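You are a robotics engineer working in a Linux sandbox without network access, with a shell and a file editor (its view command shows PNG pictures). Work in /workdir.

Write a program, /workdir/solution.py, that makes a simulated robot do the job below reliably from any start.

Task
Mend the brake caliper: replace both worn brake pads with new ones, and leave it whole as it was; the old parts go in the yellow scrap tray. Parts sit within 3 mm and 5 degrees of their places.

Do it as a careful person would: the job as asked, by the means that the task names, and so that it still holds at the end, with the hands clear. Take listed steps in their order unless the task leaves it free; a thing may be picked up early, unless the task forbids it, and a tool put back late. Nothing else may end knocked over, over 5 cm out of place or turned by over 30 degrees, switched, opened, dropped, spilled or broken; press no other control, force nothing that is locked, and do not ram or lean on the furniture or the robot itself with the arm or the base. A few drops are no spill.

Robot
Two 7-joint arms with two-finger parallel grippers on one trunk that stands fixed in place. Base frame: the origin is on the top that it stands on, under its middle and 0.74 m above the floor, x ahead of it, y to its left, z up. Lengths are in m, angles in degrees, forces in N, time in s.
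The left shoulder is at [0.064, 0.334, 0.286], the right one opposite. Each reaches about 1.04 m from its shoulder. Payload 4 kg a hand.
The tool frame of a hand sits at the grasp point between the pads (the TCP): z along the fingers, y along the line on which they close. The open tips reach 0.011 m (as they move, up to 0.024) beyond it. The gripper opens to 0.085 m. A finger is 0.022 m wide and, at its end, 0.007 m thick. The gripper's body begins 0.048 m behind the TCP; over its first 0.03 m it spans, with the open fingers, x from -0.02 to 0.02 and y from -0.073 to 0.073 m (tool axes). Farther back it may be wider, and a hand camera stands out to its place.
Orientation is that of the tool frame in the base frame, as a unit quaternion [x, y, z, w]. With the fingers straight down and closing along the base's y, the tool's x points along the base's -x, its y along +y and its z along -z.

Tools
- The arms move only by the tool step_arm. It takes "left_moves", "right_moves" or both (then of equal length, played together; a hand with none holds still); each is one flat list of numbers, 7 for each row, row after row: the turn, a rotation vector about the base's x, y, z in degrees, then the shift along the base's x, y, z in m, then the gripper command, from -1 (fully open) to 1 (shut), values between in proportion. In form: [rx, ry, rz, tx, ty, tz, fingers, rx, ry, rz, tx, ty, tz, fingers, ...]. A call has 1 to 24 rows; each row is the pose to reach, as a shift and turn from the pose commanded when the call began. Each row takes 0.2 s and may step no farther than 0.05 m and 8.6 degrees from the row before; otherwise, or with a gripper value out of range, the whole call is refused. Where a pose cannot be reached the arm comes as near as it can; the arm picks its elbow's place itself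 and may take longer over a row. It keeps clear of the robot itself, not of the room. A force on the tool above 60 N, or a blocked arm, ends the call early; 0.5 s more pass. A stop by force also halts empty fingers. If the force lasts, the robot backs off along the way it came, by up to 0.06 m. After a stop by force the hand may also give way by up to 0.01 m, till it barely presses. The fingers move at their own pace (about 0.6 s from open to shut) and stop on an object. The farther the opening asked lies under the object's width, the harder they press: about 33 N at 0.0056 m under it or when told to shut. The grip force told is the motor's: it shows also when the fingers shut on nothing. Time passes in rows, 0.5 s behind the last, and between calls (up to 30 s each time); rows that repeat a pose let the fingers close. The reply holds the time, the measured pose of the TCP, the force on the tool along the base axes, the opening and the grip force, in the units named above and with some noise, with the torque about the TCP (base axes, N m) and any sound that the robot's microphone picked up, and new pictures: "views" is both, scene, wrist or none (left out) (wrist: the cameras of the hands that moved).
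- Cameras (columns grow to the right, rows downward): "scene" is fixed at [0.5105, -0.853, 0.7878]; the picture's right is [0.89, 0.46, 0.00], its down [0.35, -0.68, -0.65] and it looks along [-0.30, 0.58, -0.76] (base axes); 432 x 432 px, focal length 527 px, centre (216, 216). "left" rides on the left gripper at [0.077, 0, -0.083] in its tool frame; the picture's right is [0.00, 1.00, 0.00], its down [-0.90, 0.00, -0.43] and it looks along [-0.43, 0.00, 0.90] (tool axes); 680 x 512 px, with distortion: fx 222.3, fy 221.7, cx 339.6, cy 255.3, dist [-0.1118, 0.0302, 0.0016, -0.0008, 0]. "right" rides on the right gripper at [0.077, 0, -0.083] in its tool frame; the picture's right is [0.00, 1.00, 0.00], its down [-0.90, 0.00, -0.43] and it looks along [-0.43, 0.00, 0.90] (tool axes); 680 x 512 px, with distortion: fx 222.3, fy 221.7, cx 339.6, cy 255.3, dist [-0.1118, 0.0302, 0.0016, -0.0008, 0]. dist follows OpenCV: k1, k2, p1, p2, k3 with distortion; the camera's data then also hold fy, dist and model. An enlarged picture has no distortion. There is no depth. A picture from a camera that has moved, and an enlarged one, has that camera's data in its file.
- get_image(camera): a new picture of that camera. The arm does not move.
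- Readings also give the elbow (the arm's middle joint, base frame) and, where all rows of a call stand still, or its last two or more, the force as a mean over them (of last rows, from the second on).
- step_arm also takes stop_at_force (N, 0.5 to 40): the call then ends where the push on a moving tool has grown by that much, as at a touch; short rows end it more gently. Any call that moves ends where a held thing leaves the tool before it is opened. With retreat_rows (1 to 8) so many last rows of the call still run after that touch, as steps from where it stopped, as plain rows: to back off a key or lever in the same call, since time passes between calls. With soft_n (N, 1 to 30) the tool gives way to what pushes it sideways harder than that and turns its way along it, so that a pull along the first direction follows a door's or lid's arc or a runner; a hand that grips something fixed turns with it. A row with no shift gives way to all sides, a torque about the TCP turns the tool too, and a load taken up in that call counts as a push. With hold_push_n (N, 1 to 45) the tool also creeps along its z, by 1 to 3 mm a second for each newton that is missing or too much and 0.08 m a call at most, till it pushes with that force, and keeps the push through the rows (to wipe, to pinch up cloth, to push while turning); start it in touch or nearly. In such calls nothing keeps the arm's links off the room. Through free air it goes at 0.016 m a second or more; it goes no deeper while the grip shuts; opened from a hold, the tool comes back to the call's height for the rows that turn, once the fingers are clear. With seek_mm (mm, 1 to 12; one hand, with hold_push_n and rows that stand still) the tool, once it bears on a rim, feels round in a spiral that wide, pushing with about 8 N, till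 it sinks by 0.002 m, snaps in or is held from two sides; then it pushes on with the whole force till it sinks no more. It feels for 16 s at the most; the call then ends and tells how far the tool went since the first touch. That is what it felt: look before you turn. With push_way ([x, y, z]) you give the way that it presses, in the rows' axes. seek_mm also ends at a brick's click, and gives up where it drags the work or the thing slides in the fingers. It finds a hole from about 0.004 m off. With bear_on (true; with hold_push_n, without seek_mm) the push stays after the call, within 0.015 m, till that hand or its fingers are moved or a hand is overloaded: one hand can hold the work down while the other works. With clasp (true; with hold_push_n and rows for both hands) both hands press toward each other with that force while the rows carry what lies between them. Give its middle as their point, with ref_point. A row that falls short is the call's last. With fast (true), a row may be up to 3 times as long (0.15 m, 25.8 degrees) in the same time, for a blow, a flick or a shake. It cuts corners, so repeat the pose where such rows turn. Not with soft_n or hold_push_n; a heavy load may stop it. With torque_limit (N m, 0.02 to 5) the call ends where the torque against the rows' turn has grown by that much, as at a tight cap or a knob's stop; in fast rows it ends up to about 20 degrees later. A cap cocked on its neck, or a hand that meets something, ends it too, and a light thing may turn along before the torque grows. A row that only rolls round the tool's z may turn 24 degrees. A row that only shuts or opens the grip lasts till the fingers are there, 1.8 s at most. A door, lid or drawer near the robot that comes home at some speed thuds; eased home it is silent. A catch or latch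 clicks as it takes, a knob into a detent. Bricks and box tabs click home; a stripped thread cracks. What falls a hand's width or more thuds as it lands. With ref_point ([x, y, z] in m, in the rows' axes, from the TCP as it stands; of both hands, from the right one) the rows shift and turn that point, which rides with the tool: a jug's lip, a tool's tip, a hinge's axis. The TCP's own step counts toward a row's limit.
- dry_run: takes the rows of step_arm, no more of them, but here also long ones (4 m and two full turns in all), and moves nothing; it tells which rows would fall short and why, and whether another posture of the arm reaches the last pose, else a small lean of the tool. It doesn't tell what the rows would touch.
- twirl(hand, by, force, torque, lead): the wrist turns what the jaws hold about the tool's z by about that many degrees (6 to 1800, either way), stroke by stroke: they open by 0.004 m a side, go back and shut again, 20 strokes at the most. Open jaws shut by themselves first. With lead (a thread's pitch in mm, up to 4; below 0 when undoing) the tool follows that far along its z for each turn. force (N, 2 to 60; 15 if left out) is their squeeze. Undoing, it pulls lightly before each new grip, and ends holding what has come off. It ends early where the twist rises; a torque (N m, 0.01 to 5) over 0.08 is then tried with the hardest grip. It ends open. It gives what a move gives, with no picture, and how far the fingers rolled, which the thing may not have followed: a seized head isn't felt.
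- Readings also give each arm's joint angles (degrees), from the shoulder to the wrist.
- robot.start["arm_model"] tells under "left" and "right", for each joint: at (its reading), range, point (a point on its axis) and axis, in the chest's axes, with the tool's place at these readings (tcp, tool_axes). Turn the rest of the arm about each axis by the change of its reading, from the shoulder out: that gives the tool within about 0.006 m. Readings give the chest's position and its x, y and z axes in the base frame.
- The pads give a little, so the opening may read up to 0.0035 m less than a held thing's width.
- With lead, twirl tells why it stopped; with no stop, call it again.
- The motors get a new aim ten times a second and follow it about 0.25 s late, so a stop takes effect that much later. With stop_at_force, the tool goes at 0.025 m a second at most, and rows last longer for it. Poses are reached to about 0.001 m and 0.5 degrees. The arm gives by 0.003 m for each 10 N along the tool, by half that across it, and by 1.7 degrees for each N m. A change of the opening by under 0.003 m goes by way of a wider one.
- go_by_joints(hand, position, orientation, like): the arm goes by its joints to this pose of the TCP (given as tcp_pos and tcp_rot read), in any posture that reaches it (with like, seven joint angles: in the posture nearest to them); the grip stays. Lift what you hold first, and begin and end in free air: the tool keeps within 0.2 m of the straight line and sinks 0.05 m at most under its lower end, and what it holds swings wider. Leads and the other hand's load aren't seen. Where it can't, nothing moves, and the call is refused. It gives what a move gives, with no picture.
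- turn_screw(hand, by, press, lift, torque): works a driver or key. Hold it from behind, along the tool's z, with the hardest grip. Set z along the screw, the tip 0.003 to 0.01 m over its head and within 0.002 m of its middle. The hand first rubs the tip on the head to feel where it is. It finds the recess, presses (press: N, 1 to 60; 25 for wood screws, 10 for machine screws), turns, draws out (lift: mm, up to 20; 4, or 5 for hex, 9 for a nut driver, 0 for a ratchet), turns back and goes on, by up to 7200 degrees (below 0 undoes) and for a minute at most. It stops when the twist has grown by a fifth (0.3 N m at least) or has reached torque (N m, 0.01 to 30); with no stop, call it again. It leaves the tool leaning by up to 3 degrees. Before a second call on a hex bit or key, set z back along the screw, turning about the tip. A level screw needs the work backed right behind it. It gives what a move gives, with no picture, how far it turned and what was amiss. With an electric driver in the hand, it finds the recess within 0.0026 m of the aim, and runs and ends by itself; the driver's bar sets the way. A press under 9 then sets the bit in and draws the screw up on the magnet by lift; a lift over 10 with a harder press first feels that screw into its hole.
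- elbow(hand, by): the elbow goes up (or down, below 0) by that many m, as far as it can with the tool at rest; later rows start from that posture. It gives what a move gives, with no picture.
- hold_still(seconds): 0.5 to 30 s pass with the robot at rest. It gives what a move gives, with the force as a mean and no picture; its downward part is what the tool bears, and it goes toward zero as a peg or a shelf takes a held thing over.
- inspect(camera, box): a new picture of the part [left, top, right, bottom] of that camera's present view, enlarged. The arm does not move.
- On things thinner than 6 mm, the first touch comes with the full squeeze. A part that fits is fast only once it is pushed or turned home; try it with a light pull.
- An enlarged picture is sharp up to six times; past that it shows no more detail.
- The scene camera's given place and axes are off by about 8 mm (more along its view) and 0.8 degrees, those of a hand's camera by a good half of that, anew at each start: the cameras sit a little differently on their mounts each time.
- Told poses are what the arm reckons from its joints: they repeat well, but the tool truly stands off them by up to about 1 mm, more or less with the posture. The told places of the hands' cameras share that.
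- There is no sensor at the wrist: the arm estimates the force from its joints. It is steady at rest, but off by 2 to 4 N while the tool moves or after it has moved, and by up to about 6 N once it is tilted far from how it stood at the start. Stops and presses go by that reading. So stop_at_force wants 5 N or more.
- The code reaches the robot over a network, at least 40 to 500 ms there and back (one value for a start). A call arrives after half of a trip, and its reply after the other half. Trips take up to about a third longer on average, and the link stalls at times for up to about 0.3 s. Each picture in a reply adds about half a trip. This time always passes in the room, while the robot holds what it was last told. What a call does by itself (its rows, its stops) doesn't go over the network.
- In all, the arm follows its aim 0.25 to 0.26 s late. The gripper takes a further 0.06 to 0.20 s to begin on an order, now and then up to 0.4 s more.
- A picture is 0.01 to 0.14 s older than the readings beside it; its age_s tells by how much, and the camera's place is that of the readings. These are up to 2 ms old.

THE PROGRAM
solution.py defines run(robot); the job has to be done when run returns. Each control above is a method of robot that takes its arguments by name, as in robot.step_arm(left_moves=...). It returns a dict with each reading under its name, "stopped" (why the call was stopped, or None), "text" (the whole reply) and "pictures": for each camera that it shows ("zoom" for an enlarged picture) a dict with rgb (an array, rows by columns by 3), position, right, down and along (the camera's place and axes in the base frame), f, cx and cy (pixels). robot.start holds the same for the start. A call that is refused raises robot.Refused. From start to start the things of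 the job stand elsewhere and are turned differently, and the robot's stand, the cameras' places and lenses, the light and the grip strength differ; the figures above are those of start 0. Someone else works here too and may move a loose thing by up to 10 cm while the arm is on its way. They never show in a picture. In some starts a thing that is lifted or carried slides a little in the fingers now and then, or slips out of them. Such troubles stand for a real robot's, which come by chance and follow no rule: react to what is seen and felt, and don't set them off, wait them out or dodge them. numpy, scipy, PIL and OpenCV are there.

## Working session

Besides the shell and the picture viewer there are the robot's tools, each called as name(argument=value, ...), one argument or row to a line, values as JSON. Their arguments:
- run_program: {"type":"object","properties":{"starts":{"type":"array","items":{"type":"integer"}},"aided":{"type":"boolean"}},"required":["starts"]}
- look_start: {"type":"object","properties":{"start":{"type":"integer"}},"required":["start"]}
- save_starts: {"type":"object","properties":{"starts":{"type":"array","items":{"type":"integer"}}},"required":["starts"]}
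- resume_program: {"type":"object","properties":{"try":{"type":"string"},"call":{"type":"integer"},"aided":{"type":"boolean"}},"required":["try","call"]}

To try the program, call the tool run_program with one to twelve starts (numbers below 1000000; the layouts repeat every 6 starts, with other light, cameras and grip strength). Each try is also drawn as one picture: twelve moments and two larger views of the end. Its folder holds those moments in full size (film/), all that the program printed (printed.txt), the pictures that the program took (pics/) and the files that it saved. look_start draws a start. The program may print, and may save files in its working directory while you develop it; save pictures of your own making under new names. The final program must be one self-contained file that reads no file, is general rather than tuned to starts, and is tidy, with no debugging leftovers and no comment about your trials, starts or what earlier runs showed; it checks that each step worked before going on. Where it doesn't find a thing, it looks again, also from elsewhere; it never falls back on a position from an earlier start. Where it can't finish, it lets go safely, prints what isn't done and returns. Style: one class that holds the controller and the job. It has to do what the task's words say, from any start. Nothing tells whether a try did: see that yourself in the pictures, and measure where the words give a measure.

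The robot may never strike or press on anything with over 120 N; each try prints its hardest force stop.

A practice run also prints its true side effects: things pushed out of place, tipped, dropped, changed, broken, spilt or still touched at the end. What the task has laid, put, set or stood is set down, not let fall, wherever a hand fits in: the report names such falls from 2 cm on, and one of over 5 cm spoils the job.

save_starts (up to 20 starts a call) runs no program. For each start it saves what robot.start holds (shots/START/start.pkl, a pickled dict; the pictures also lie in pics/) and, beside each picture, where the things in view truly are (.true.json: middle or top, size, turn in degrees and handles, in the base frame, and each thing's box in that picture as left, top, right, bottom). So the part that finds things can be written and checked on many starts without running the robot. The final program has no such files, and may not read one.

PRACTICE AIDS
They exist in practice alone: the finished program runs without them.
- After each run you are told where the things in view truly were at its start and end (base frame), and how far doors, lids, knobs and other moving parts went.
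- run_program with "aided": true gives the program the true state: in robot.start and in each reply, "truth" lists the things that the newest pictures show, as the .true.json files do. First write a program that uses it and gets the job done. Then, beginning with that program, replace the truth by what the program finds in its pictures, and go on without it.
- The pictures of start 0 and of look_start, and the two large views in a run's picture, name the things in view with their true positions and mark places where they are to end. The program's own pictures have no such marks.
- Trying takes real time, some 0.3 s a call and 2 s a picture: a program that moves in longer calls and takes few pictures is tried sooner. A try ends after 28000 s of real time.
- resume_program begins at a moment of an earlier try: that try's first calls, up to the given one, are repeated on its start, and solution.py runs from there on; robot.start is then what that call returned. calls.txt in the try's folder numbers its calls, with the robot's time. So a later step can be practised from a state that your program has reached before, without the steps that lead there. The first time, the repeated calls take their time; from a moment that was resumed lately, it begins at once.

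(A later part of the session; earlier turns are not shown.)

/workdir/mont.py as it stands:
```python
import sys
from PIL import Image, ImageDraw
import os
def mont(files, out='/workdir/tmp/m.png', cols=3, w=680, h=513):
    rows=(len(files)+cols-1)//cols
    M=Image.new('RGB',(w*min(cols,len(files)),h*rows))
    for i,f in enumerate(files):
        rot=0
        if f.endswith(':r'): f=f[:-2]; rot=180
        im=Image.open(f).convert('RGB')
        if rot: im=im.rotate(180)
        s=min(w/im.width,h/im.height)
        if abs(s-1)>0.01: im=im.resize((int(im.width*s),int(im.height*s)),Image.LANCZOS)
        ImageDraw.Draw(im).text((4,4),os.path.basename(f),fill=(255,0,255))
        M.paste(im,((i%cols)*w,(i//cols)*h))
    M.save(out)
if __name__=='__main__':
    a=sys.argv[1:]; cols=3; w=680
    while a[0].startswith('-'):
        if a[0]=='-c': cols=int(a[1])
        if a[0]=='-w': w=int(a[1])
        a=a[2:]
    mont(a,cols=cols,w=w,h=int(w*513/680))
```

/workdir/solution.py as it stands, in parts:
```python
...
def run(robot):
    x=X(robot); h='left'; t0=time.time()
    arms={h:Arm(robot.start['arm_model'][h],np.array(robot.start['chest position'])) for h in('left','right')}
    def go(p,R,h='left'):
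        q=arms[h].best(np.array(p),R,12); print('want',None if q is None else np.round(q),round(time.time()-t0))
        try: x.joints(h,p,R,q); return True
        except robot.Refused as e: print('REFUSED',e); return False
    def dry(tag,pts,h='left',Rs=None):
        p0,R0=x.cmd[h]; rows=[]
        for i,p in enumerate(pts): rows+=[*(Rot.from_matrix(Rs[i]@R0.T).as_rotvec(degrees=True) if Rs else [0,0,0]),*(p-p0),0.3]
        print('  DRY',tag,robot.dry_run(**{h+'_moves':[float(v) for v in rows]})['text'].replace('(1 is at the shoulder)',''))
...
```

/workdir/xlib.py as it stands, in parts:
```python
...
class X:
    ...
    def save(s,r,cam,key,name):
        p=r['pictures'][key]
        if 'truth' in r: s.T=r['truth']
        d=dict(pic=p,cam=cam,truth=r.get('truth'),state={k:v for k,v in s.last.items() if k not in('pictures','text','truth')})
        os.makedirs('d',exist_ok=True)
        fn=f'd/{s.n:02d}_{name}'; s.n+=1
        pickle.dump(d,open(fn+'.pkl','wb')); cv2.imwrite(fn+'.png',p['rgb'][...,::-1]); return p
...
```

```bash
mkdir -p /workdir/src; cd /workdir; cat > src/00_head.py <<'EOF'
"""Replace both brake pads of the caliper.

The cover is set aside, both pins are drawn back until they rest in the front wall alone, the worn
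pads are laid in the scrap tray, the new ones are set in with their linings facing each other, and
pins and cover are pushed home. Every thing is found by fitting a solid model of it to the hand
cameras' pictures, and every move is planned against a model of the arms and the bench.

Lengths are in metres and angles in degrees unless a name or a note says otherwise. A pose is a
4 x 4 matrix in the base frame.
"""
from itertools import product
from types import SimpleNamespace as Record

import cv2
import numpy as np
from scipy import ndimage
from scipy.optimize import least_squares
from scipy.spatial import ConvexHull
from scipy.spatial.transform import Rotation

MM = 0.001
HANDS = ("left", "right")
UP = np.array([0.0, 0.0, 1.0])


# ---------------------------------------------------------------------------------------- poses

def shift(x=0.0, y=0.0, z=0.0):
    pose = np.eye(4)
    pose[:3, 3] = x, y, z
    return pose


def turn(axis, degrees):
    i, j = {"x": (1, 2), "y": (2, 0), "z": (0, 1)}[axis]
    cos, sin = np.cos(np.radians(degrees)), np.sin(np.radians(degrees))
    pose = np.eye(4)
    pose[i, i], pose[i, j], pose[j, i], pose[j, j] = cos, -sin, sin, cos
    return pose


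def twist(values):
    """The pose for a shift and a rotation vector, six numbers in all."""
    pose = shift(*values[:3])
    pose[:3, :3] = cv2.Rodrigues(np.radians(values[3:6]))[0]
    return pose


def invert(pose):
    inverse = np.eye(4)
    inverse[:3, :3] = pose[:3, :3].T
    inverse[:3, 3] = -pose[:3, :3].T @ pose[:3, 3]
    return inverse


def apply(pose, points):
    return np.asarray(points, float) @ pose[:3, :3].T + pose[:3, 3]


def difference(start, end):
    """Shift and rotation vector, both in base axes, that lead from one pose to another."""
    rotation = Rotation.from_matrix(end[:3, :3] @ start[:3, :3].T)
    return end[:3, 3] - start[:3, 3], rotation.as_rotvec(degrees=True)


def distance(start, end):
    """How far two poses are apart: a length and an angle."""
    return tuple(float(np.linalg.norm(part)) for part in difference(start, end))


def displaced(pose, offset, rotation=(0.0, 0.0, 0.0)):
    """The pose, shifted and turned about its own origin in base axes."""
    result = twist([0, 0, 0, *rotation]) @ pose
    result[:3, 3] = pose[:3, 3] + offset
    return result


def raised(pose, height):
    return shift(z=height) @ pose


def between(start, end, share):
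    offset, rotation = difference(start, end)
    return displaced(start, share * offset, share * rotation)
EOF
cat > src/10_models.py <<'EOF'
# --------------------------------------------------------------------------------- solid models

def solid(colour, corners_mm):
    """A convex solid with its face planes, and its edges with the two faces that meet there."""
    corners = np.array(corners_mm, float) * MM
    hull = ConvexHull(corners)
    normals = hull.equations[:, :3]
    edges, faces = [], []
    for face, k in product(range(len(normals)), range(3)):
        other = hull.neighbors[face, k]
        if other > face and normals[face] @ normals[other] < 0.9999:
            edges.append(corners[np.delete(hull.simplices[face], k)])
            faces.append(normals[[face, other]])
    return Record(colour=colour, corners=corners, edges=np.array(edges), faces=np.array(faces),
                  planes=np.unique(hull.equations.round(7), axis=0))


def block(colour, x, y, z):
    return solid(colour, list(product(x, y, z)))


def rounded(a, b, radius):
    """Outline of the rectangle over the spans a and b, with rounded corners."""
    angles = np.radians([0, 22.5, 45, 67.5, 90])
    return [(a[i] + (2 * i - 1) * radius * (np.cos(t) - 1), b[j] + (2 * j - 1) * radius * (np.sin(t) - 1))
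            for i, j, t in product((0, 1), (0, 1), angles)]


def prism(colour, outline_xz, y):
    return solid(colour, [(x, end, z) for (x, z), end in product(outline_xz, y)])


def rod(colour, x, y, z, radius):
    angles = np.radians(np.arange(0, 360, 15))
    return prism(colour, list(zip(x + radius * np.cos(angles), z + radius * np.sin(angles))), y)
EOF
cat > src/20_vision.py <<'EOF'
# --------------------------------------------------------------------------------------- vision

BENCH_GREEN = np.array([0.75, 1.0, 0.88])
COLOURS = {  # spans of hue, saturation and value
    "green": ((128, 172), (0.12, 0.42), (0.10, 2)),
    "teal": ((177, 204), (0.24, 2), (0.08, 2)),
    "blue": ((204, 240), (0.22, 2), (0.07, 2)),
    "red": ((-25, 12), (0.28, 2), (0.08, 2)),
    "brown": ((13, 29), (0.24, 0.64), (0.10, 2)),
    "wood": ((25, 42), (0.26, 0.62), (0.10, 2)),
    "yellow": ((34, 58), (0.48, 2), (0.12, 2)),
    "gold": ((34, 75), (0.13, 0.62), (0.20, 2)),
    "pale": (None, (-1, 0.22), (0.34, 2)),
    "grey": (None, (-1, 0.22), (0.10, 2)),
    "dark": (None, (-1, 0.20), (-1, 0.52)),
}


def likeness(rgb, colour):
    """How well colour-balanced pixels match a named colour, from 0 to 1."""
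    pixels = np.ascontiguousarray(rgb, np.float32).reshape(-1, 1, 3)
    hue, saturation, value = cv2.cvtColor(pixels, cv2.COLOR_RGB2HSV).reshape(-1, 3).T
    hues, saturations, values = COLOURS[colour]

    def within(x, span, softness):
        return np.clip(np.minimum(x - span[0], span[1] - x) / softness + 0.5, 0, 1)

    score = within(saturation * np.minimum(1, value / 0.2), saturations, 0.06) * within(value, values, 0.06)
    if hues:
        score *= within((hue + 60) % 360 - 60, hues, 5)
    else:
        score *= 1 - likeness(pixels, "green").ravel()
    return score.reshape(rgb.shape[:-1])


def colour_gains(images):
    """Gains for red, green and blue that give the bench its known green in a camera's pictures."""
    pixels = np.concatenate([cv2.blur(image, (5, 5))[::4, ::4].reshape(-1, 3) for image in images]) / 255
    hue, saturation, value = cv2.cvtColor(np.float32(pixels[None]), cv2.COLOR_RGB2HSV)[0].T
    bench = pixels[(hue > 110) & (hue < 175) & (saturation > 0.14) & (saturation < 0.4) & (value > 0.25)]
    if len(bench) < 200:
        return np.ones(3)
    gains = BENCH_GREEN / np.median(bench / bench[:, 1:2], axis=0)
    return gains / gains.mean()


def told_pose(picture):
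    pose = shift(*picture["position"])
    axes = np.column_stack([picture["right"], picture["down"], picture["along"]])
    pose[:3, :3] = Rotation.from_matrix(axes).as_matrix()
    return pose


def make_view(picture, gains, correction, screens=()):
    """A picture with its camera. Screens are the (solid, pose) pairs known to block parts of it."""
    return Record(rgb=np.float32(picture["rgb"] * gains / 255), pose=told_pose(picture) @ correction,
                  focal=np.array([picture["f"], picture.get("fy", picture["f"])], float),
                  centre=np.array([picture["cx"], picture["cy"]]) - 0.5,
                  distortion=np.array(picture.get("dist", np.zeros(5)), float), screens=list(screens))


def to_pixels(view, points):
    """Where points, given in the camera's frame, show; far outside the picture if they cannot."""
    x, y = (points[:, :2] / np.maximum(points[:, 2:], 1e-3)).T
    k1, k2, p1, p2, k3 = view.distortion
    r2 = np.minimum(x * x + y * y, 5.0)
    x, y = np.clip(x, -5, 5), np.clip(y, -5, 5)
    scale = 1 + r2 * (k1 + r2 * (k2 + r2 * k3))
    bent = np.column_stack([x * scale + 2 * p1 * x * y + p2 * (r2 + 2 * x * x),
                            y * scale + 2 * p2 * x * y + p1 * (r2 + 2 * y * y)])
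    return bent * view.focal + view.centre


def project(view, points):
    return to_pixels(view, apply(invert(view.pose), np.reshape(points, (-1, 3))))


def to_rays(view, pixels):
    """The rays through pixels in the camera's frame, each with a depth of one."""
    flat = (np.reshape(pixels, (-1, 2)) - view.centre) / view.focal
    if view.distortion.any():
        flat = cv2.undistortPoints(flat[:, None], np.eye(3), view.distortion)[:, 0]
    return np.column_stack([flat, np.ones(len(flat))])


def on_level(view, pixels, height):
    """Where the rays through pixels meet a level plane."""
    rays = to_rays(view, pixels) @ view.pose[:3, :3].T
    return view.pose[:3, 3] + rays * (height - view.pose[2, 3]) / np.minimum(rays[:, 2:], -1e-3)


def in_picture(view, pixels, border=0):
    size = np.array(view.rgb.shape[1::-1])
    return ((pixels >= border) & (pixels <= size - 1 - border)).all(axis=-1)


def sample(image, pixels):
    """The image at pixels, given as rows by columns by 2."""
    return cv2.remap(image, np.float32(pixels), None, cv2.INTER_LINEAR, borderMode=cv2.BORDER_REPLICATE)


def cast(scene, rays):
    """Depth, index and face normal of the first of the (solid, pose) pairs that each ray meets."""
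    depth, index, normal = np.full(len(rays), 9.0), np.full(len(rays), -1), np.zeros((len(rays), 3))
    for number, (part, pose) in enumerate(scene):
        normals = part.planes[:, :3] @ pose[:3, :3].T
        slope = rays @ normals.T + 1e-12
        reach = (normals @ pose[:3, 3] - part.planes[:, 3]) / slope
        entries = np.where(slope < 0, reach, -np.inf)
        entry = entries.max(axis=1)
        hit = (entry > 0) & (entry < depth) & (entry < np.where(slope > 0, reach, np.inf).min(axis=1))
        depth[hit], index[hit], normal[hit] = entry[hit], number, normals[entries[hit].argmax(axis=1)]
    return depth, index, normal


def scene_in_camera(view, solids, pose, others):
    """A model at a pose in the camera's frame, followed by all that may hide it."""
    from_base = invert(view.pose)
    return [(part, pose) for part in solids] + [(part, from_base @ at) for part, at in [*view.screens, *others]]


def visible_edges(view, solids, pose, others, spacing=5.0):
    """Points on the edges that a model shows from a pose in the camera's frame.

    With each come its pixel, the edge's normal in the picture, and the colours expected behind and
    ahead of it along that normal ("" where any background may show).
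    """
    eye = invert(pose)[:3, 3]
    points, ways = [np.zeros((0, 3))], [np.zeros((0, 3))]
    for part in solids:
        facing = np.einsum("efk,ek->ef", part.faces, eye - part.edges[:, 0]) > 0
        sharp = np.einsum("ek,ek->e", part.faces[:, 0], part.faces[:, 1]) < 0.3
        shown = (facing[:, 0] != facing[:, 1]) | (facing[:, 0] & sharp)
        for ends in part.edges[shown] if part.colour else ():
            length = np.linalg.norm(np.subtract(*to_pixels(view, apply(pose, ends))))
            count = min(int(length / spacing + 0.5), 40)
            points.append(ends[0] + np.outer((np.arange(count) + 0.5) / max(count, 1), ends[1] - ends[0]))
            ways.append(np.tile(ends[1] - ends[0], (count, 1)))
    points, ways = np.concatenate(points), np.concatenate(ways)
    pixels = to_pixels(view, apply(pose, points))
    along = to_pixels(view, apply(pose, points + 0.01 * ways)) - pixels
    normals = along[:, ::-1] * [1, -1] / (np.linalg.norm(along, axis=1, keepdims=True) + 1e-12)
    shown = in_picture(view, pixels, 5)
    points, pixels, normals = points[shown], pixels[shown], normals[shown]
    if not len(points):
        return points, pixels, normals, np.zeros((0, 2), str)

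    scene = scene_in_camera(view, solids, pose, others)
    probes = np.concatenate([pixels + step * normals for step in (-0.3, 0.3, -2.5, 2.5)])
    depth, index, face = (x.reshape(4, len(points), *x.shape[1:]) for x in cast(scene, to_rays(view, probes)))
    names = np.array([part.colour or "?" for part, _ in scene] + [""])[index]
    unhidden = depth[:2].min(axis=0) > apply(pose, points)[:, 2] - 1.5 * MM
    step = ((names[0] != names[1]) | (np.abs(depth[0] - depth[1]) > 2 * MM)
            | (np.einsum("nk,nk->n", face[0], face[1]) < 0.3))
    plain = (names[0] == names[2]) & (names[1] == names[3]) & (names != "?").all(axis=0)
    keep = unhidden & step & plain
    return points[keep], pixels[keep], normals[keep], names[:2, keep].T


def find_edges(view, pixels, normals, colours, reach):
    """Along each normal, the colour step that suits best: its distance in pixels and its weight."""
    steps = np.arange(-reach - 3, reach + 4)
    line = pixels[:, None] + steps[:, None] * normals[:, None]
    beside = (normals[:, ::-1] * [1, -1])[:, None]
    profile = np.mean([sample(view.rgb, line + k * beside) for k in (-2, -1, 0, 1, 2)], axis=0)
    slope = np.linalg.norm(np.gradient(profile, axis=1), axis=2)
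    peak, before, after = slope[:, 3:-3], slope[:, 2:-4], slope[:, 4:-2]
    sides = (profile[:, :-6] + profile[:, 1:-5]) / 2, (profile[:, 5:-1] + profile[:, 6:]) / 2
    suits = np.ones(peak.shape)
    for side, name in product((0, 1), set(colours.ravel()) - {""}):
        rows = colours[:, side] == name
        if rows.any():
            ends_here = (colours[rows, 1 - side] == "")[:, None]
            beyond = np.where(ends_here, 1 - 0.85 * likeness(sides[1 - side][rows], name), 1)
            suits[rows] *= (0.1 + 0.9 * likeness(sides[side][rows], name)) * beyond
    contrast = np.linalg.norm(sides[0] - sides[1], axis=2)
    weight = suits * np.clip(contrast / 0.15, 0, 1) * ((peak >= before) & (peak > after) & (contrast > 0.035))
    rank = weight * np.sqrt(peak) * np.exp(-0.7 * (steps[3:-3] / reach) ** 2)
    best = np.arange(len(pixels)), rank.argmax(axis=1)
    fine = 0.5 * (after[best] - before[best]) / np.maximum(2 * peak[best] - before[best] - after[best], 1e-6)
    return steps[3:-3][best[1]] + np.clip(fine, -0.5, 0.5), weight[best]


def fit_edges(sights, spread, reach):
    """The parameters that lay models' edges on the pictures' edges, and the share that then agree.

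    A sight is (view, solids, place, others), where place turns the parameters into the model's pose
    in that camera's frame. Spread is how far each parameter is expected to lie from zero (0 keeps it
    there), and reach how far from the model an edge is first looked for.
    """
    spread = np.array(spread, float)
    free = np.eye(len(spread))[spread > 0] * spread
    scaled, share = np.zeros(len(free)), 0.0
    for narrowing in (1, 0.7, 0.4, 0.2, 0, 0):
        matches, agreeing = [], []
        for view, solids, place, others in sights:
            pose = place(scaled @ free)
            points, pixels, normals, colours = visible_edges(view, solids, pose, others)
            if len(points) > 5:
                scale = view.focal[0] / np.median(apply(pose, points)[:, 2])
                span = int(np.clip(narrowing * reach * scale, 4, 60))
                offsets, weights = find_edges(view, pixels, normals, colours, span)
                targets = pixels + offsets[:, None] * normals
                matches.append((view, place, points, targets, normals, weights, span / 4))
                agreeing += list((weights > 0.03) & (np.abs(offsets) < max(1.5, 0.45 * MM * scale)))
        if len(agreeing) < 20:
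            return scaled @ free, 0.0

        def misses(values):
            parts = [3 * values]
            for view, place, points, targets, normals, weights, slack in matches:
                miss = ((to_pixels(view, apply(place(values @ free), points)) - targets) * normals).sum(axis=1)
                parts.append(np.sign(miss) * np.sqrt(weights * np.log1p((miss / slack) ** 2)))
            return np.concatenate(parts)

        share = float(np.mean(agreeing))
        if len(free):
            scaled = least_squares(misses, scaled, max_nfev=12).x
    return scaled @ free, share


def fit_pose(views, solids, pose, spread, reach, others=(), pivot=(0, 0, 0)):
    """Refine a model's pose; spread is given along and about its own axes, at the pivot."""
    to_pivot, back = pose @ shift(*pivot), shift(*np.negative(pivot))

    def placer(view):
        in_camera = invert(view.pose) @ to_pivot
        return lambda values: in_camera @ twist(values) @ back

    values, share = fit_edges([(view, solids, placer(view), others) for view in views], spread, reach)
    return to_pivot @ twist(values) @ back, share
EOF
cat > build.py <<'EOF'
import glob,sys
def text(): return '\n\n\n'.join(open(f).read().strip('\n') for f in sorted(glob.glob('/workdir/src/*.py')))+'\n'
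open('/workdir/job.py','w').write(text())
if 'final' in sys.argv: open('/workdir/solution.py','w').write(text())
EOF
cat > dbg.py <<'EOF'
import sys,pickle,glob; sys.path.insert(0,'/workdir')
import job
from job import *
from mont import mont
np.set_printoptions(precision=2,suppress=True,linewidth=200)
def overlay(view,items,fn,span=4):
    im=np.clip(view.rgb[...,::-1]**0.8*255,0,255).astype(np.uint8).copy()
    for solids,pose,others in items:
        pts,px,n,col=visible_edges(view,solids,invert(view.pose)@pose,others)
        if len(pts)<1: continue
        off,w=find_edges(view,px,n,col,span)
        for p,o,k in zip(px,off,w):
            cv2.circle(im,tuple((p*16).round().astype(int)),16,(0,255,0) if k>0.03 and abs(o)<1.5 else (255,0,255),-1,cv2.LINE_AA,4)
    cv2.imwrite(fn,im); return fn
def six(T): return np.r_[T[:3,3]*1000,Rotation.from_matrix(T[:3,:3]).as_rotvec(degrees=True)]
EOF
python3 build.py; cat > tmp/dims.py <<'EOF'
import sys; sys.path.insert(0,'/workdir')
from dbg import *
MOUNT=np.eye(4); a=np.radians(25.5); MOUNT[:3,:3]=np.array([[0,1,0],[-np.cos(a),0,-np.sin(a)],[-np.sin(a),0,np.cos(a)]]).T
M=[]
for s in range(18):
    d=pickle.load(open(f'shots/{s}/start.pkl','rb'))
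    for h in HANDS:
        T=shift(*d[h+'_tcp_pos']);T[:3,:3]=Rotation.from_quat(d[h+'_tcp_rot']).as_matrix()
        m=invert(T)@told_pose(d['pictures'][h]); M.append(np.r_[m[:3,3]*1000,six(invert(MOUNT)@m)[3:],d['pictures'][h]['dist'][0]*100,d['pictures'][h]['cx']])
print(np.mean(M,0),np.std(M,0))
EOF
python3 tmp/dims.py
```

```text
[ 76.69   0.01 -82.83   0.02  -0.02  -0.01 -11.18 339.6 ] [0.74 0.59 0.37 0.05 0.06 0.04 0.   0.  ]
```

```bash
cd /workdir; cat > tmp/t.py <<'EOF'
import sys; sys.path.insert(0,'/workdir')
from dbg import *
for f in sorted(glob.glob('runs/007*/d/*.pkl'))[5:18:2]+sorted(glob.glob('runs/004*/d/*.pkl'))[::3]:
    d=pickle.load(open(f,'rb')); h=d['cam']
    if h=='scene': continue
    st=d['state'];T=shift(*st[h+'_tcp_pos']);T[:3,:3]=Rotation.from_quat(st[h+'_tcp_rot']).as_matrix()
    print(f,six(invert(T)@told_pose(d['pic'])))
for s in (0,1,3,9):
    d=pickle.load(open(f'shots/{s}/start.pkl','rb'))
    for h in HANDS:
        T=shift(*d[h+'_tcp_pos']);T[:3,:3]=Rotation.from_quat(d[h+'_tcp_rot']).as_matrix()
        print(s,h,six(invert(T)@told_pose(d['pictures'][h]))[:3])
EOF
python3 tmp/t.py
```

```text
runs/007_start9/d/05_cal.pkl [ 76.59   1.18 -83.34 -19.97 -20.04  88.41]
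runs/007_start9/d/07_cal.pkl [ 76.9   -1.34 -83.01 -20.05 -20.    88.41]
runs/007_start9/d/09_pad.pkl [ 78.23   0.27 -83.29 -20.05 -20.02  88.34]
runs/007_start9/d/11_pad.pkl [ 77.31  -1.09 -82.9  -20.   -20.07  88.45]
runs/007_start9/d/13_fing.pkl [ 78.32   0.43 -83.1  -20.07 -20.05  88.32]
runs/007_start9/d/15_fing.pkl [ 78.34   0.33 -83.2  -20.08 -20.05  88.32]
runs/007_start9/d/17_held.pkl [ 77.89   0.38 -83.32 -19.96 -19.93  88.34]
runs/004_start3/d/00_w.pkl [ 75.31  -0.86 -83.26 -20.01 -19.98  88.3 ]
runs/004_start3/d/03_z.pkl [ 75.6   -0.85 -82.85 -20.04 -19.99  88.32]
runs/004_start3/d/06_z.pkl [ 74.85  -0.35 -83.13 -19.91 -19.84  88.38]
runs/004_start3/d/09_z.pkl [ 77.08  -1.33 -83.53 -19.83 -19.9   88.36]
0 left [ 75.44   0.48 -83.15]
0 right [ 77.1  -0.1 -82.7]
1 left [ 78.3  -0.1 -83.3]
1 right [ 76.9   0.2 -82.4]
3 left [ 75.53  -1.15 -83.35]
3 right [ 77.24   0.06 -82.45]
9 left [ 76.53   1.37 -83.35]
9 right [ 76.9  -0.1 -82.6]
```

```bash
cd /workdir; python3 - <<'EOF'
s=open('src/20_vision.py').read()
s=s.replace("def make_view(picture, gains, correction, screens=()):","def make_view(picture, gains, pose, screens=()):").replace("pose=told_pose(picture) @ correction,","pose=pose,")
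open('src/20_vision.py','w').write(s)
EOF
python3 build.py; cat > tmp/dims.py <<'EOF'
import sys,json,os; sys.path.insert(0,'/workdir')
from dbg import *
MOUNT=shift(.0767,0,-.0829); a=np.radians(25.5); MOUNT[:3,:3]=np.array([[0,1,0],[-np.cos(a),0,-np.sin(a)],[-np.sin(a),0,np.cos(a)]]).T
D=dict(bl=47,bw=29,bt=106,br=8,sl=33.3,sw=11.5,r0=34,r1=36.5,rw=15,pt=8,px=21,pz=97.7,hr=6,h0=-47,gw=6,g0=30,gt=103,
       tip=11,fl=37.5,fw=11,fr=4,f1=1.3,f2=7.3,f0=0.,cl=39.5,cw=18,cr=3,ct=126,
       ph=46,tw=11,hx=21,hz=37.7,hR=3.8,lw=29,l0=2,l1=30,pl=32.5,pth=2,Hl=37.5,Hw=9.5,Hi=33.5,Hj=5.5,Hy=-2.5,Ht=22)
if os.path.exists('tmp/dims.json'): D.update(json.load(open('tmp/dims.json')))
def caliper(D):
    d=Record(**D); o=rounded((-d.bl,d.bl),(55,d.bt),d.br)
    S=[prism('red',o,(-d.bw,-d.sw)),prism('red',o,(d.sw,d.bw)),block('blue',(-80,80),(-60,60),(0,d.pt))]
    for s in(1,-1):
        S+=[prism('red',[(x,z) for x,z in o if x*s>0]+[(s*d.sl,55),(s*d.sl,d.bt)],(-d.sw,d.sw)),block('red',(s*d.r0,s*d.r1),(-d.rw,d.rw),(d.bt,112)),block('pale',(s*d.g0,s*d.sl),(-d.gw,d.gw),(d.gt-1,d.gt))]
    S+=[rod(None,0,(-38,38),75,21),block(None,(-45,45),(-11,11),(8,60)),block(None,(-66,-47),(2,22),(80,98)),block(None,(47,66),(10,22),(85,100))]
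    return S
def pins(D):
    d=Record(**D); return [rod('gold',s*d.px,(d.h0,-d.bw),d.pz,d.hr) for s in(1,-1)]
def cover(D):
    d=Record(**D); P=[]
    for t in np.radians([0,30,60,90]):
        k=d.cr*(1-np.cos(t)); P+=[(x,y,d.ct-d.cr*(1-np.sin(t))) for x,y in rounded((-d.cl+k,d.cl-k),(-d.cw+k,d.cw-k),d.cr-k+0.2)]
    return [solid('dark',P+[(x,y,106) for x,y in rounded((-d.cl,d.cl),(-d.cw,d.cw),d.cr+0.2)])]
def fingers(D,gap):
    d=Record(**D); g=gap*500; tip=d.tip+np.sqrt(57.5**2-(g-5.7)**2)-44; o=[(x,z) for x,z in rounded((-d.fw,d.fw),(tip-d.fl,tip),d.fr) if z>tip-10]+[(d.fw,tip-d.fl),(-d.fw,tip-d.fl)]
    S=[]
    for s in(1,-1):
        S+=[prism('dark',o,(s*(g+d.f0),s*(g+d.f1))),prism('grey',o,(s*(g+d.f1),s*(g+d.f2))),block(None,(-8,8),(s*(g+7),s*(g+14)),(tip-40,tip-6)),solid(None,[(x,s*y,z) for x in(-14,14) for y,z in[(g+1,tip-38),(g+13,tip-37),(g+33,tip-45),(70,-80),(7,-80)]])]
    return S
def pad(D):
    d=Record(**D)
    return [block('teal',(-d.pl,d.pl),(-d.pth,d.pth),(0,d.ph)),block('teal',(-d.tw,d.tw),(-d.pth,d.pth),(d.ph,60)),block('grey',(-d.lw,d.lw),(-7,-d.pth),(d.l0,d.l1))]
def holder(D):
    d=Record(**D); z=(0,d.Ht)
    return [b for s in(1,-1) for b in(block('wood',(-d.Hl,d.Hl),(d.Hy+s*d.Hj,d.Hy+s*d.Hw),z),block('wood',(s*d.Hi,s*d.Hl),(d.Hy-d.Hj,d.Hy+d.Hj),z))]
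wp=[block(None,(-33,33),(-11,11),(60,106.2)),block(None,(-11,11),(-11,11),(60,120))]
V=[]
def load(f,run,kind):
    d=pickle.load(open(glob.glob(f)[0],'rb')); st=d['state'];T=shift(*st['left_tcp_pos']);T[:3,:3]=told_pose(d['pic'])[:3,:3]@MOUNT[:3,:3].T
    V.append(Record(view=make_view(d['pic'],G[run],T@MOUNT),tool=T,gap=st['left_finger_gap'],run=run,kind=kind))
G=[colour_gains([pickle.load(open(f'shots/{s}/start.pkl','rb'))['pictures']['left']['rgb']]) for s in(3,9)]
for i in(5,6,7,8): load(f'runs/007*/d/{i:02d}*pkl',1,'cover')
for i in(9,10,11,12,13,14,15): load(f'runs/007*/d/{i:02d}*pkl',1,'pad' if i<12 else 'fing')
for i in(1,2): load(f'runs/004*/d/{i:02d}*pkl',0,'cover')
for i in range(9,15): load(f'runs/006*/d/{i:02d}*pkl',0,'empty')
keys=[k for k in D if k not in('bt','hx','hz','hR','ct','pl','l0')]; nk=len(keys)
C=shift(.3203,.2112)@turn('z',169); P=shift(.559,.261,.009)@turn('z',-171)@shift(y=.0025)
def unpack(x):
    E=dict(D); E.update({k:D[k]+v for k,v in zip(keys,x)}); y=x[nk:]; sc=np.r_[[.001]*3,[.3]*3]
    return E,[MOUNT@twist(y[:6]*sc),MOUNT@twist(y[6:12]*sc)],C@twist([y[12]*.001,y[13]*.001,0,0,0,y[14]*.3]),P@twist([y[15]*.001,y[16]*.001,0,y[17],0,y[18]]),y[19:].reshape(-1,3)*.001
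import job
def items(x,fast=False):
    E,eye,c,p,err=unpack(x); out=[]
    keep=job.solid
    if fast: job.solid=globals()['solid']=lambda col,pts: Record(corners=np.array(pts,float)*MM)
    cal=caliper(E); cv=cal+pins(E)+cover(E); pd=pad(E); hd=holder(E)
    for v,e in zip(V,err):
        cam=invert(shift(*e)@v.tool@eye[v.run]); it=[(fingers(E,v.gap),invert(eye[v.run]))]
        if v.kind=='cover': it+=[(cv,cam@c)]
        if v.kind=='empty': it+=[(cal,cam@c)]
        if v.kind=='pad': it+=[(pd,cam@p),(hd,cam@p@turn('x',-x[nk+17]))]
        out.append(it)
    job.solid=globals()['solid']=keep
    return out
x=np.zeros(nk+19+3*len(V))
if os.path.exists('tmp/dimx.npy'): x[nk:]=np.load('tmp/dimx.npy')
for span in eval(sys.argv[1]):
    I=items(x); Mx=[]
    for vi,(v,it) in enumerate(zip(V,I)):
        v.view.pose=np.eye(4)
        for k,(S,T) in enumerate(it):
            oth=[(s,t) for j,(ss,t) in enumerate(it) if j!=k for s in ss]
            pts,px,n,col=visible_edges(v.view,S,T,oth,8)
            if len(pts)<3: continue
            off,w=find_edges(v.view,px,n,col,span)
            cor=np.concatenate([s.corners for s in S]); ed=np.concatenate([s.edges for s in S]); base=np.concatenate([[sum(len(q.corners) for q in S[:i])]*len(s.edges) for i,s in enumerate(S)]); own=np.concatenate([[i]*len(s.edges) for i,s in enumerate(S)])
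            u=ed[:,1]-ed[:,0]; t=np.clip(((pts[:,None]-ed[:,0])*u).sum(2)/(u*u).sum(1),0,1); e=np.linalg.norm(pts[:,None]-ed[:,0]-t[...,None]*u,axis=2).argmin(1)
            ia,ib=[np.array([base[j]+np.linalg.norm(S[own[j]].corners-ed[j,q],axis=1).argmin() for j in e]) for q in(0,1)]
            Mx.append((vi,k,ia,ib,t[np.arange(len(e)),e][:,None],px+off[:,None]*n,n,w))
    def res(x):
        I=items(x,True); r=[x[:nk]*(3 if span>15 else .3),x[nk:nk+19]*.05,x[nk+19:]*1.5]
        for vi,k,ia,ib,t,tg,n,w in Mx:
            S,T=I[vi][k]; cor=np.concatenate([s.corners for s in S]); m=((to_pixels(V[vi].view,apply(T,cor[ia]*(1-t)+cor[ib]*t))-tg)*n).sum(1)
            r.append(np.sign(m)*np.sqrt(w*np.log1p((m*4/span)**2)))
        return np.concatenate(r)
    o=least_squares(res,x,max_nfev=8); x=o.x; print(span,o.cost)
E,eye,c,p,err=unpack(x); print({k:round(float(v),2) for k,v in E.items()}); print([six(invert(MOUNT)@e) for e in eye],six(c),six(p),x[nk+17]); print((err*1000).T)
json.dump(E,open('tmp/dims.json','w')); np.save('tmp/dimx.npy',x[nk:]); pickle.dump(eye,open('tmp/eyes.pkl','wb'))
I=items(x); mont([overlay(V[i].view,[(S,T,[(s,t) for j,(ss,t) in enumerate(I[i]) if j!=k for s in ss]) for k,(S,T) in enumerate(I[i])],f'tmp/g{i}.png') for i in eval(sys.argv[2])])
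EOF
rm -f tmp/dims.json tmp/dimx.npy; time python3 tmp/dims.py "[40,30,20,12,8,8,5,4]" "[1,4,7,10,13,16]"
```

```text
40 644.0673211987809
30 573.6430683755224
20 727.538658510597
12 763.3313888825332
8 533.978271618337
8 849.6228523960668
5 815.3042103090085
4 797.7023416203032
{'bl': 48.56, 'bw': 30.0, 'bt': 106.0, 'br': 9.9, 'sl': 32.57, 'sw': 12.09, 'r0': 33.41, 'r1': 33.33, 'rw': 14.19, 'pt': 12.94, 'px': 21.07, 'pz': 97.98, 'hr': 5.85, 'h0': -47.05, 'gw': 6.43, 'g0': 30.02, 'gt': 104.34, 'tip': 9.96, 'fl': 37.33, 'fw': 10.93, 'fr': 4.73, 'f1': 1.56, 'f2': 6.58, 'f0': -0.01, 'cl': 39.11, 'cw': 17.91, 'cr': 1.1, 'ct': 126.0, 'ph': 45.25, 'tw': 10.9, 'hx': 21.0, 'hz': 37.7, 'hR': 3.8, 'lw': 28.14, 'l0': 2.0, 'l1': 30.61, 'pl': 32.5, 'pth': 1.94, 'Hl': 37.42, 'Hw': 8.76, 'Hi': 33.5, 'Hj': 4.94, 'Hy': -2.1, 'Ht': 22.02}
[array([ 2.29, -1.44,  5.81, -0.05,  0.08, -0.42]), array([-2.39,  2.2 ,  2.  ,  0.05,  0.32, -0.22])] [320.91 210.89   0.     0.     0.   169.16] [ 559.61  258.95    9.      0.01   -0.16 -171.36] 0.10486603110009711
[[-0.7  -0.39  0.01 -0.46 -0.29 -0.04  0.33  0.   -0.    0.   -0.   -0.2  -0.07 -0.19  0.84 -0.06  0.39  0.51  0.33]
 [-0.07  0.32 -0.11 -1.26  0.75 -0.66 -0.09 -0.    0.    0.   -0.    0.1  -0.66 -0.44 -0.02  0.68  0.88  0.35  0.24]
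 [-0.13  0.03 -0.45  0.58  0.59 -0.06  0.05  0.    0.   -0.   -0.    0.07 -0.23  0.3  -0.53  0.22  0.03  0.06 -0.5 ]]
real	0m48.941s
user	1m3.521s
sys	0m0.243s
```

View /workdir/tmp/m.png

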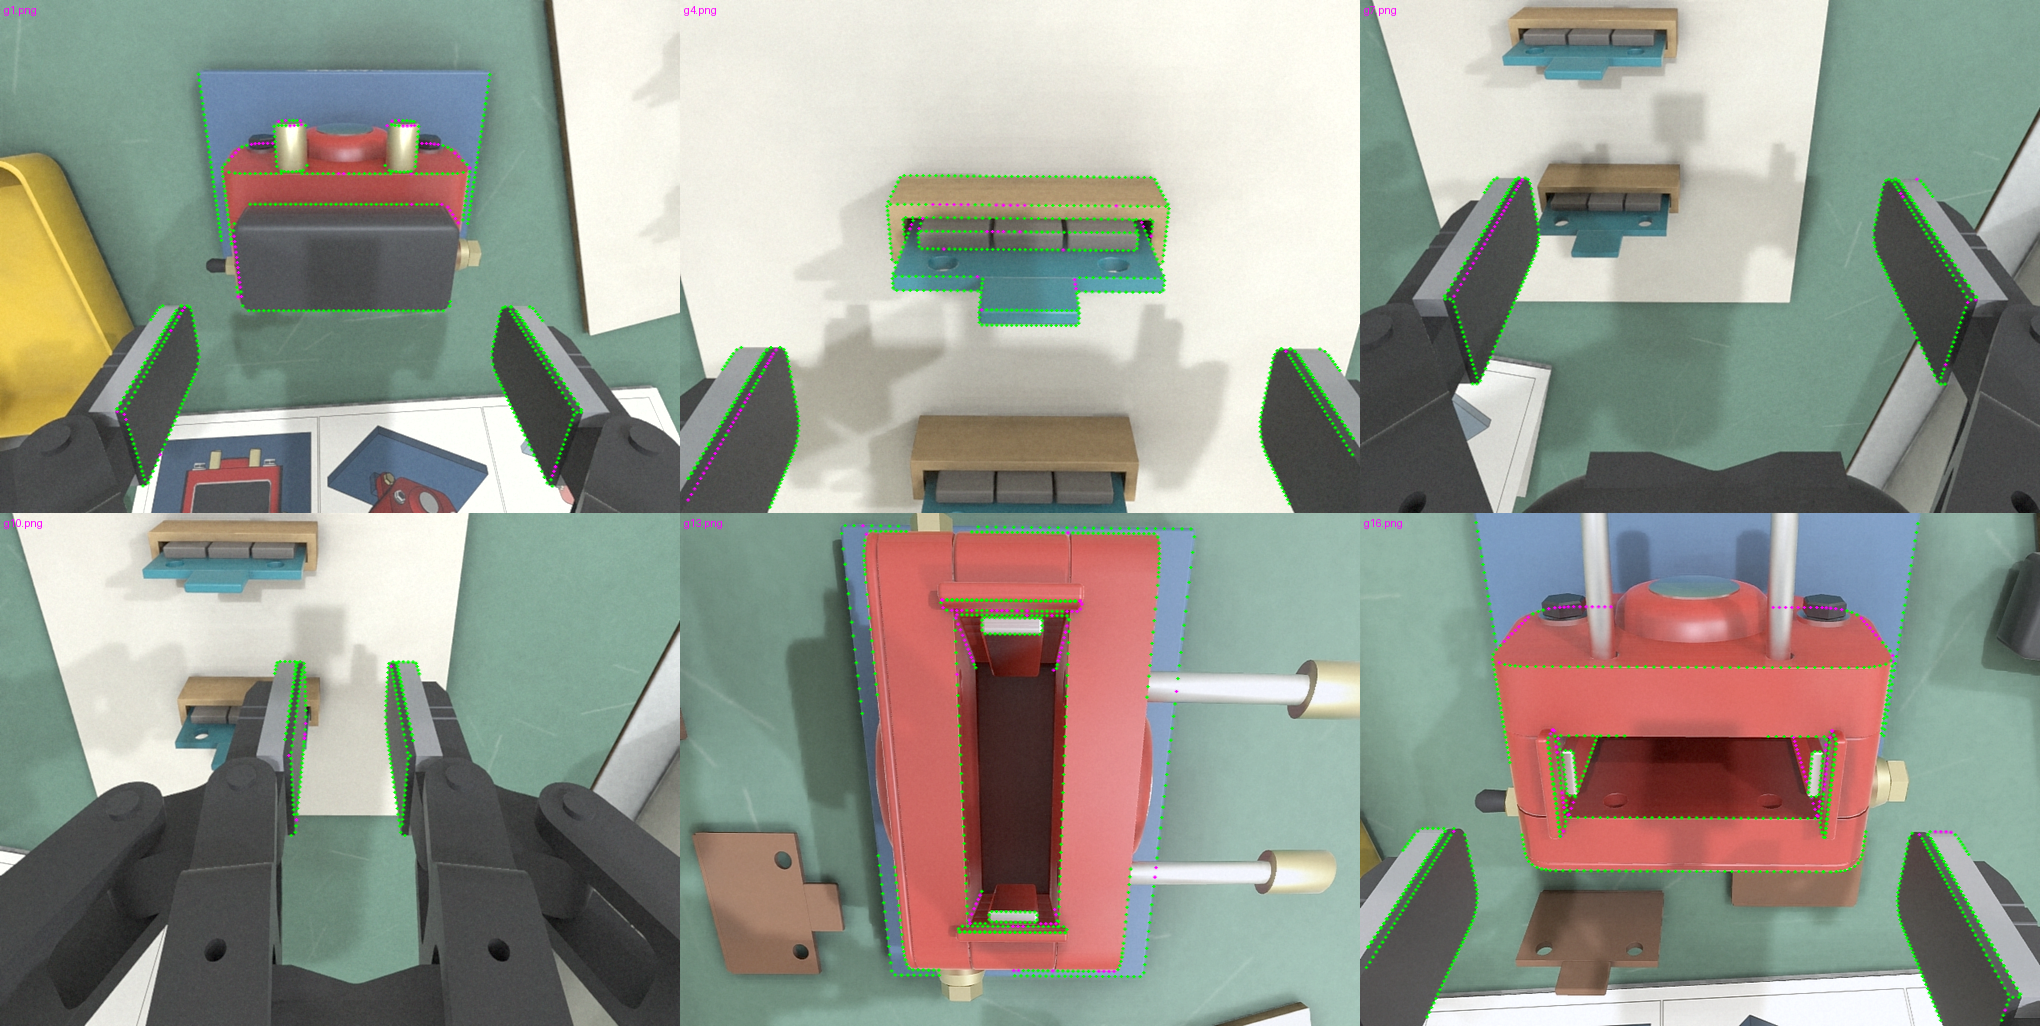

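```bash
cd /workdir; cat > tmp/rect.py <<'EOF'
import sys; sys.argv=['','[]','[1]']
exec(open('tmp/dims.py').read().replace('print(','(lambda *a:0)('))
fs=[f'runs/007*/d/{i:02d}*pkl' for i in range(5,16)]+[f'runs/004*/d/{i:02d}*pkl' for i in(1,2)]+[f'runs/006*/d/{i:02d}*pkl' for i in range(9,15)]
O=np.array([pickle.load(open(glob.glob(f)[0],'rb'))['pic']['position']-(v.tool@MOUNT)[:3,3] for f,v in zip(fs,V)])
print((O*1000).T); print((err*1000).T)
def rect(vi,k,fn,f,a,b,s):
    A,B=np.meshgrid(np.arange(a[0],a[1],1/s),np.arange(b[1],b[0],-1/s)); T=I[vi][k][1]
    px=to_pixels(V[vi].view,apply(T,np.stack(f(A,B),-1).reshape(-1,3)*MM)).reshape(*A.shape,2)
    im=np.clip(sample(V[vi].view.rgb,px)[...,::-1]**0.8*255,0,255).astype(np.uint8).copy()
    for u in range(int(a[0]),int(a[1])):
        for v in range(int(b[0]),int(b[1])):
            g=5 if s>8 else 10
            if (u%g==0 or v%g==0) and (s>8 or (u%2==0 and v%2==0)): im[min(int((b[1]-v)*s),im.shape[0]-1),int((u-a[0])*s)]=(255,255,0)
        if u%g==0: cv2.putText(im,str(u),(int((u-a[0])*s),im.shape[0]-4),0,.4,(0,255,255))
    for v in range(int(b[0]),int(b[1])):
        if v%g==0: cv2.putText(im,str(v),(0,int((b[1]-v)*s)),0,.4,(0,255,255))
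    cv2.imwrite(fn,im); return fn
mont([rect(13,1,'tmp/z112.png',lambda A,B:(A,B,A*0+111.3),(-50,50),(-38,38),6.8),rect(13,1,'tmp/z106.png',lambda A,B:(A,B,A*0+106),(10,50),(-5,25),17),rect(16,1,'tmp/z106b.png',lambda A,B:(A,B,A*0+106),(10,50),(-15,15),17),
 rect(1,1,'tmp/y30.png',lambda A,B:(A,A*0-30,B),(-70,70),(15,120),4.85),rect(16,1,'tmp/y12.png',lambda A,B:(A,A*0+12,B),(0,40),(85,115),17),rect(4,1,'tmp/pad.png',lambda A,B:(A,A*0-2,B),(0,40),(30,60),17)])
EOF
python3 tmp/rect.py
```

```text
[[ 0.32  0.2   0.41  0.42  0.11  0.12  0.35  0.17  0.26  0.16  0.16  1.12  1.32  0.81  1.64  1.09  1.08  1.    1.21]
 [ 1.02  1.66  1.26  0.98  1.49  1.14  1.3   1.55  1.55  1.55  1.55 -1.09 -1.68 -1.26 -1.   -0.51 -0.57 -0.81 -0.9 ]
 [ 0.44  0.62  0.16  0.19  0.45 -0.12  0.06  0.42  0.32  0.42  0.42  0.26  0.15  0.56  0.33  0.35  0.36  0.35  0.54]]
[[-0.7  -0.39  0.01 -0.46 -0.29 -0.04  0.33  0.   -0.    0.   -0.   -0.2  -0.07 -0.19  0.84 -0.06  0.39  0.51  0.33]
 [-0.07  0.32 -0.11 -1.26  0.75 -0.66 -0.09 -0.    0.    0.   -0.    0.1  -0.66 -0.44 -0.02  0.68  0.88  0.35  0.24]
 [-0.13  0.03 -0.45  0.58  0.59 -0.06  0.05  0.    0.   -0.   -0.    0.07 -0.23  0.3  -0.53  0.22  0.03  0.06 -0.5 ]]
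```

View /workdir/tmp/m.png

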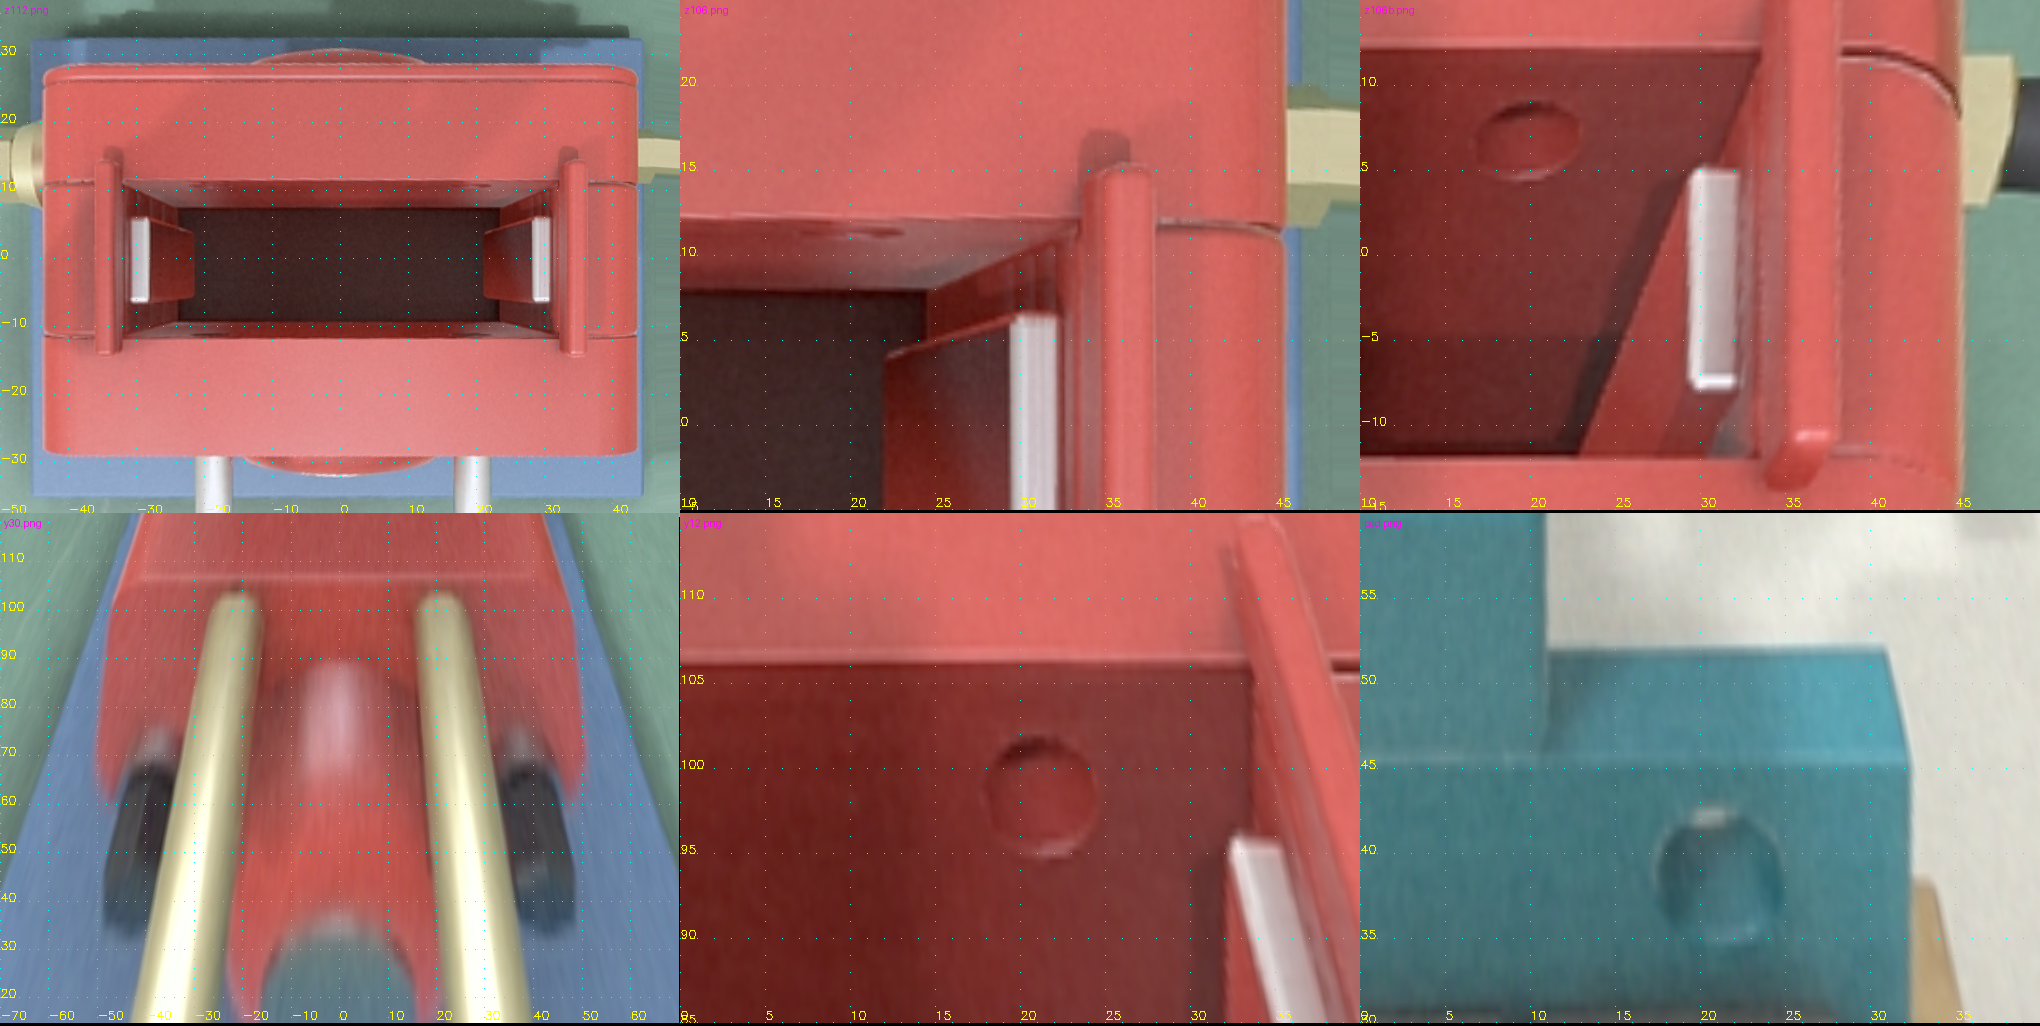

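```bash
cd /workdir; python3 - <<'EOF'
import json
D=json.load(open('tmp/dims.json')); D.update(r0=33.3,r1=36.1,sl=33.1,cr=2.5,cl=39.5,cw=18); json.dump(D,open('tmp/dims.json','w'))
s=open('tmp/dims.py').read()
s=s.replace("'pl','l0')","'pl','l0','r0','r1','sl','cw')").replace("run=run,kind=kind))","run=run,kind=kind,off=d['pic']['position']-(T@MOUNT)[:3,3]))")
s=s.replace("keys=[k","for r in(0,1):\n    m=np.mean([v.off for v in V if v.run==r],0)\n    for v in V:\n        if v.run==r: v.tool[:3,3]+=v.off-m\nkeys=[k",1).replace("x[nk+19:]*1.5","x[nk+19:]*4")
open('tmp/dims.py','w').write(s)
EOF
python3 tmp/dims.py "[6,5,4,4]" "[1,4,7,10,13,16]"
```

```text
6 763.3936963250437
5 771.8333587686234
4 821.2144556597173
4 802.7446216448052
{'bl': 48.56, 'bw': 30.05, 'bt': 106.0, 'br': 9.86, 'sl': 33.1, 'sw': 12.11, 'r0': 33.3, 'r1': 36.1, 'rw': 14.0, 'pt': 13.03, 'px': 21.08, 'pz': 98.07, 'hr': 5.85, 'h0': -47.07, 'gw': 6.48, 'g0': 30.1, 'gt': 104.08, 'tip': 9.98, 'fl': 37.36, 'fw': 10.95, 'fr': 4.73, 'f1': 1.6, 'f2': 6.63, 'f0': 0.03, 'cl': 39.39, 'cw': 18.0, 'cr': 1.43, 'ct': 126.0, 'ph': 45.24, 'tw': 10.88, 'hx': 21.0, 'hz': 37.7, 'hR': 3.8, 'lw': 28.09, 'l0': 2.0, 'l1': 30.61, 'pl': 32.5, 'pth': 1.94, 'Hl': 37.36, 'Hw': 8.74, 'Hi': 33.43, 'Hj': 4.95, 'Hy': -2.11, 'Ht': 22.05}
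[array([ 2.28, -1.53,  5.72, -0.07,  0.08, -0.42]), array([-2.4 ,  2.21,  1.88,  0.08,  0.32, -0.22])] [320.9  210.84   0.     0.     0.   169.16] [ 559.64  258.89    9.      0.01   -0.18 -171.36] 0.12205484138791522
[[-0.56 -0.32 -0.23 -0.58 -0.08  0.07  0.02  0.   -0.   -0.    0.   -0.15 -0.16  0.2  -0.15 -0.07  0.43  0.68  0.91]
 [ 0.18 -0.05 -0.03 -0.65  0.33 -0.22 -0.11 -0.    0.   -0.    0.    0.15 -0.01 -0.22  0.03  0.15  0.35  0.13 -0.03]
 [-0.21 -0.22 -0.23  0.27  0.11  0.03  0.03 -0.    0.    0.    0.    0.23 -0.    0.18 -0.15  0.18 -0.07  0.05 -0.2 ]]
```

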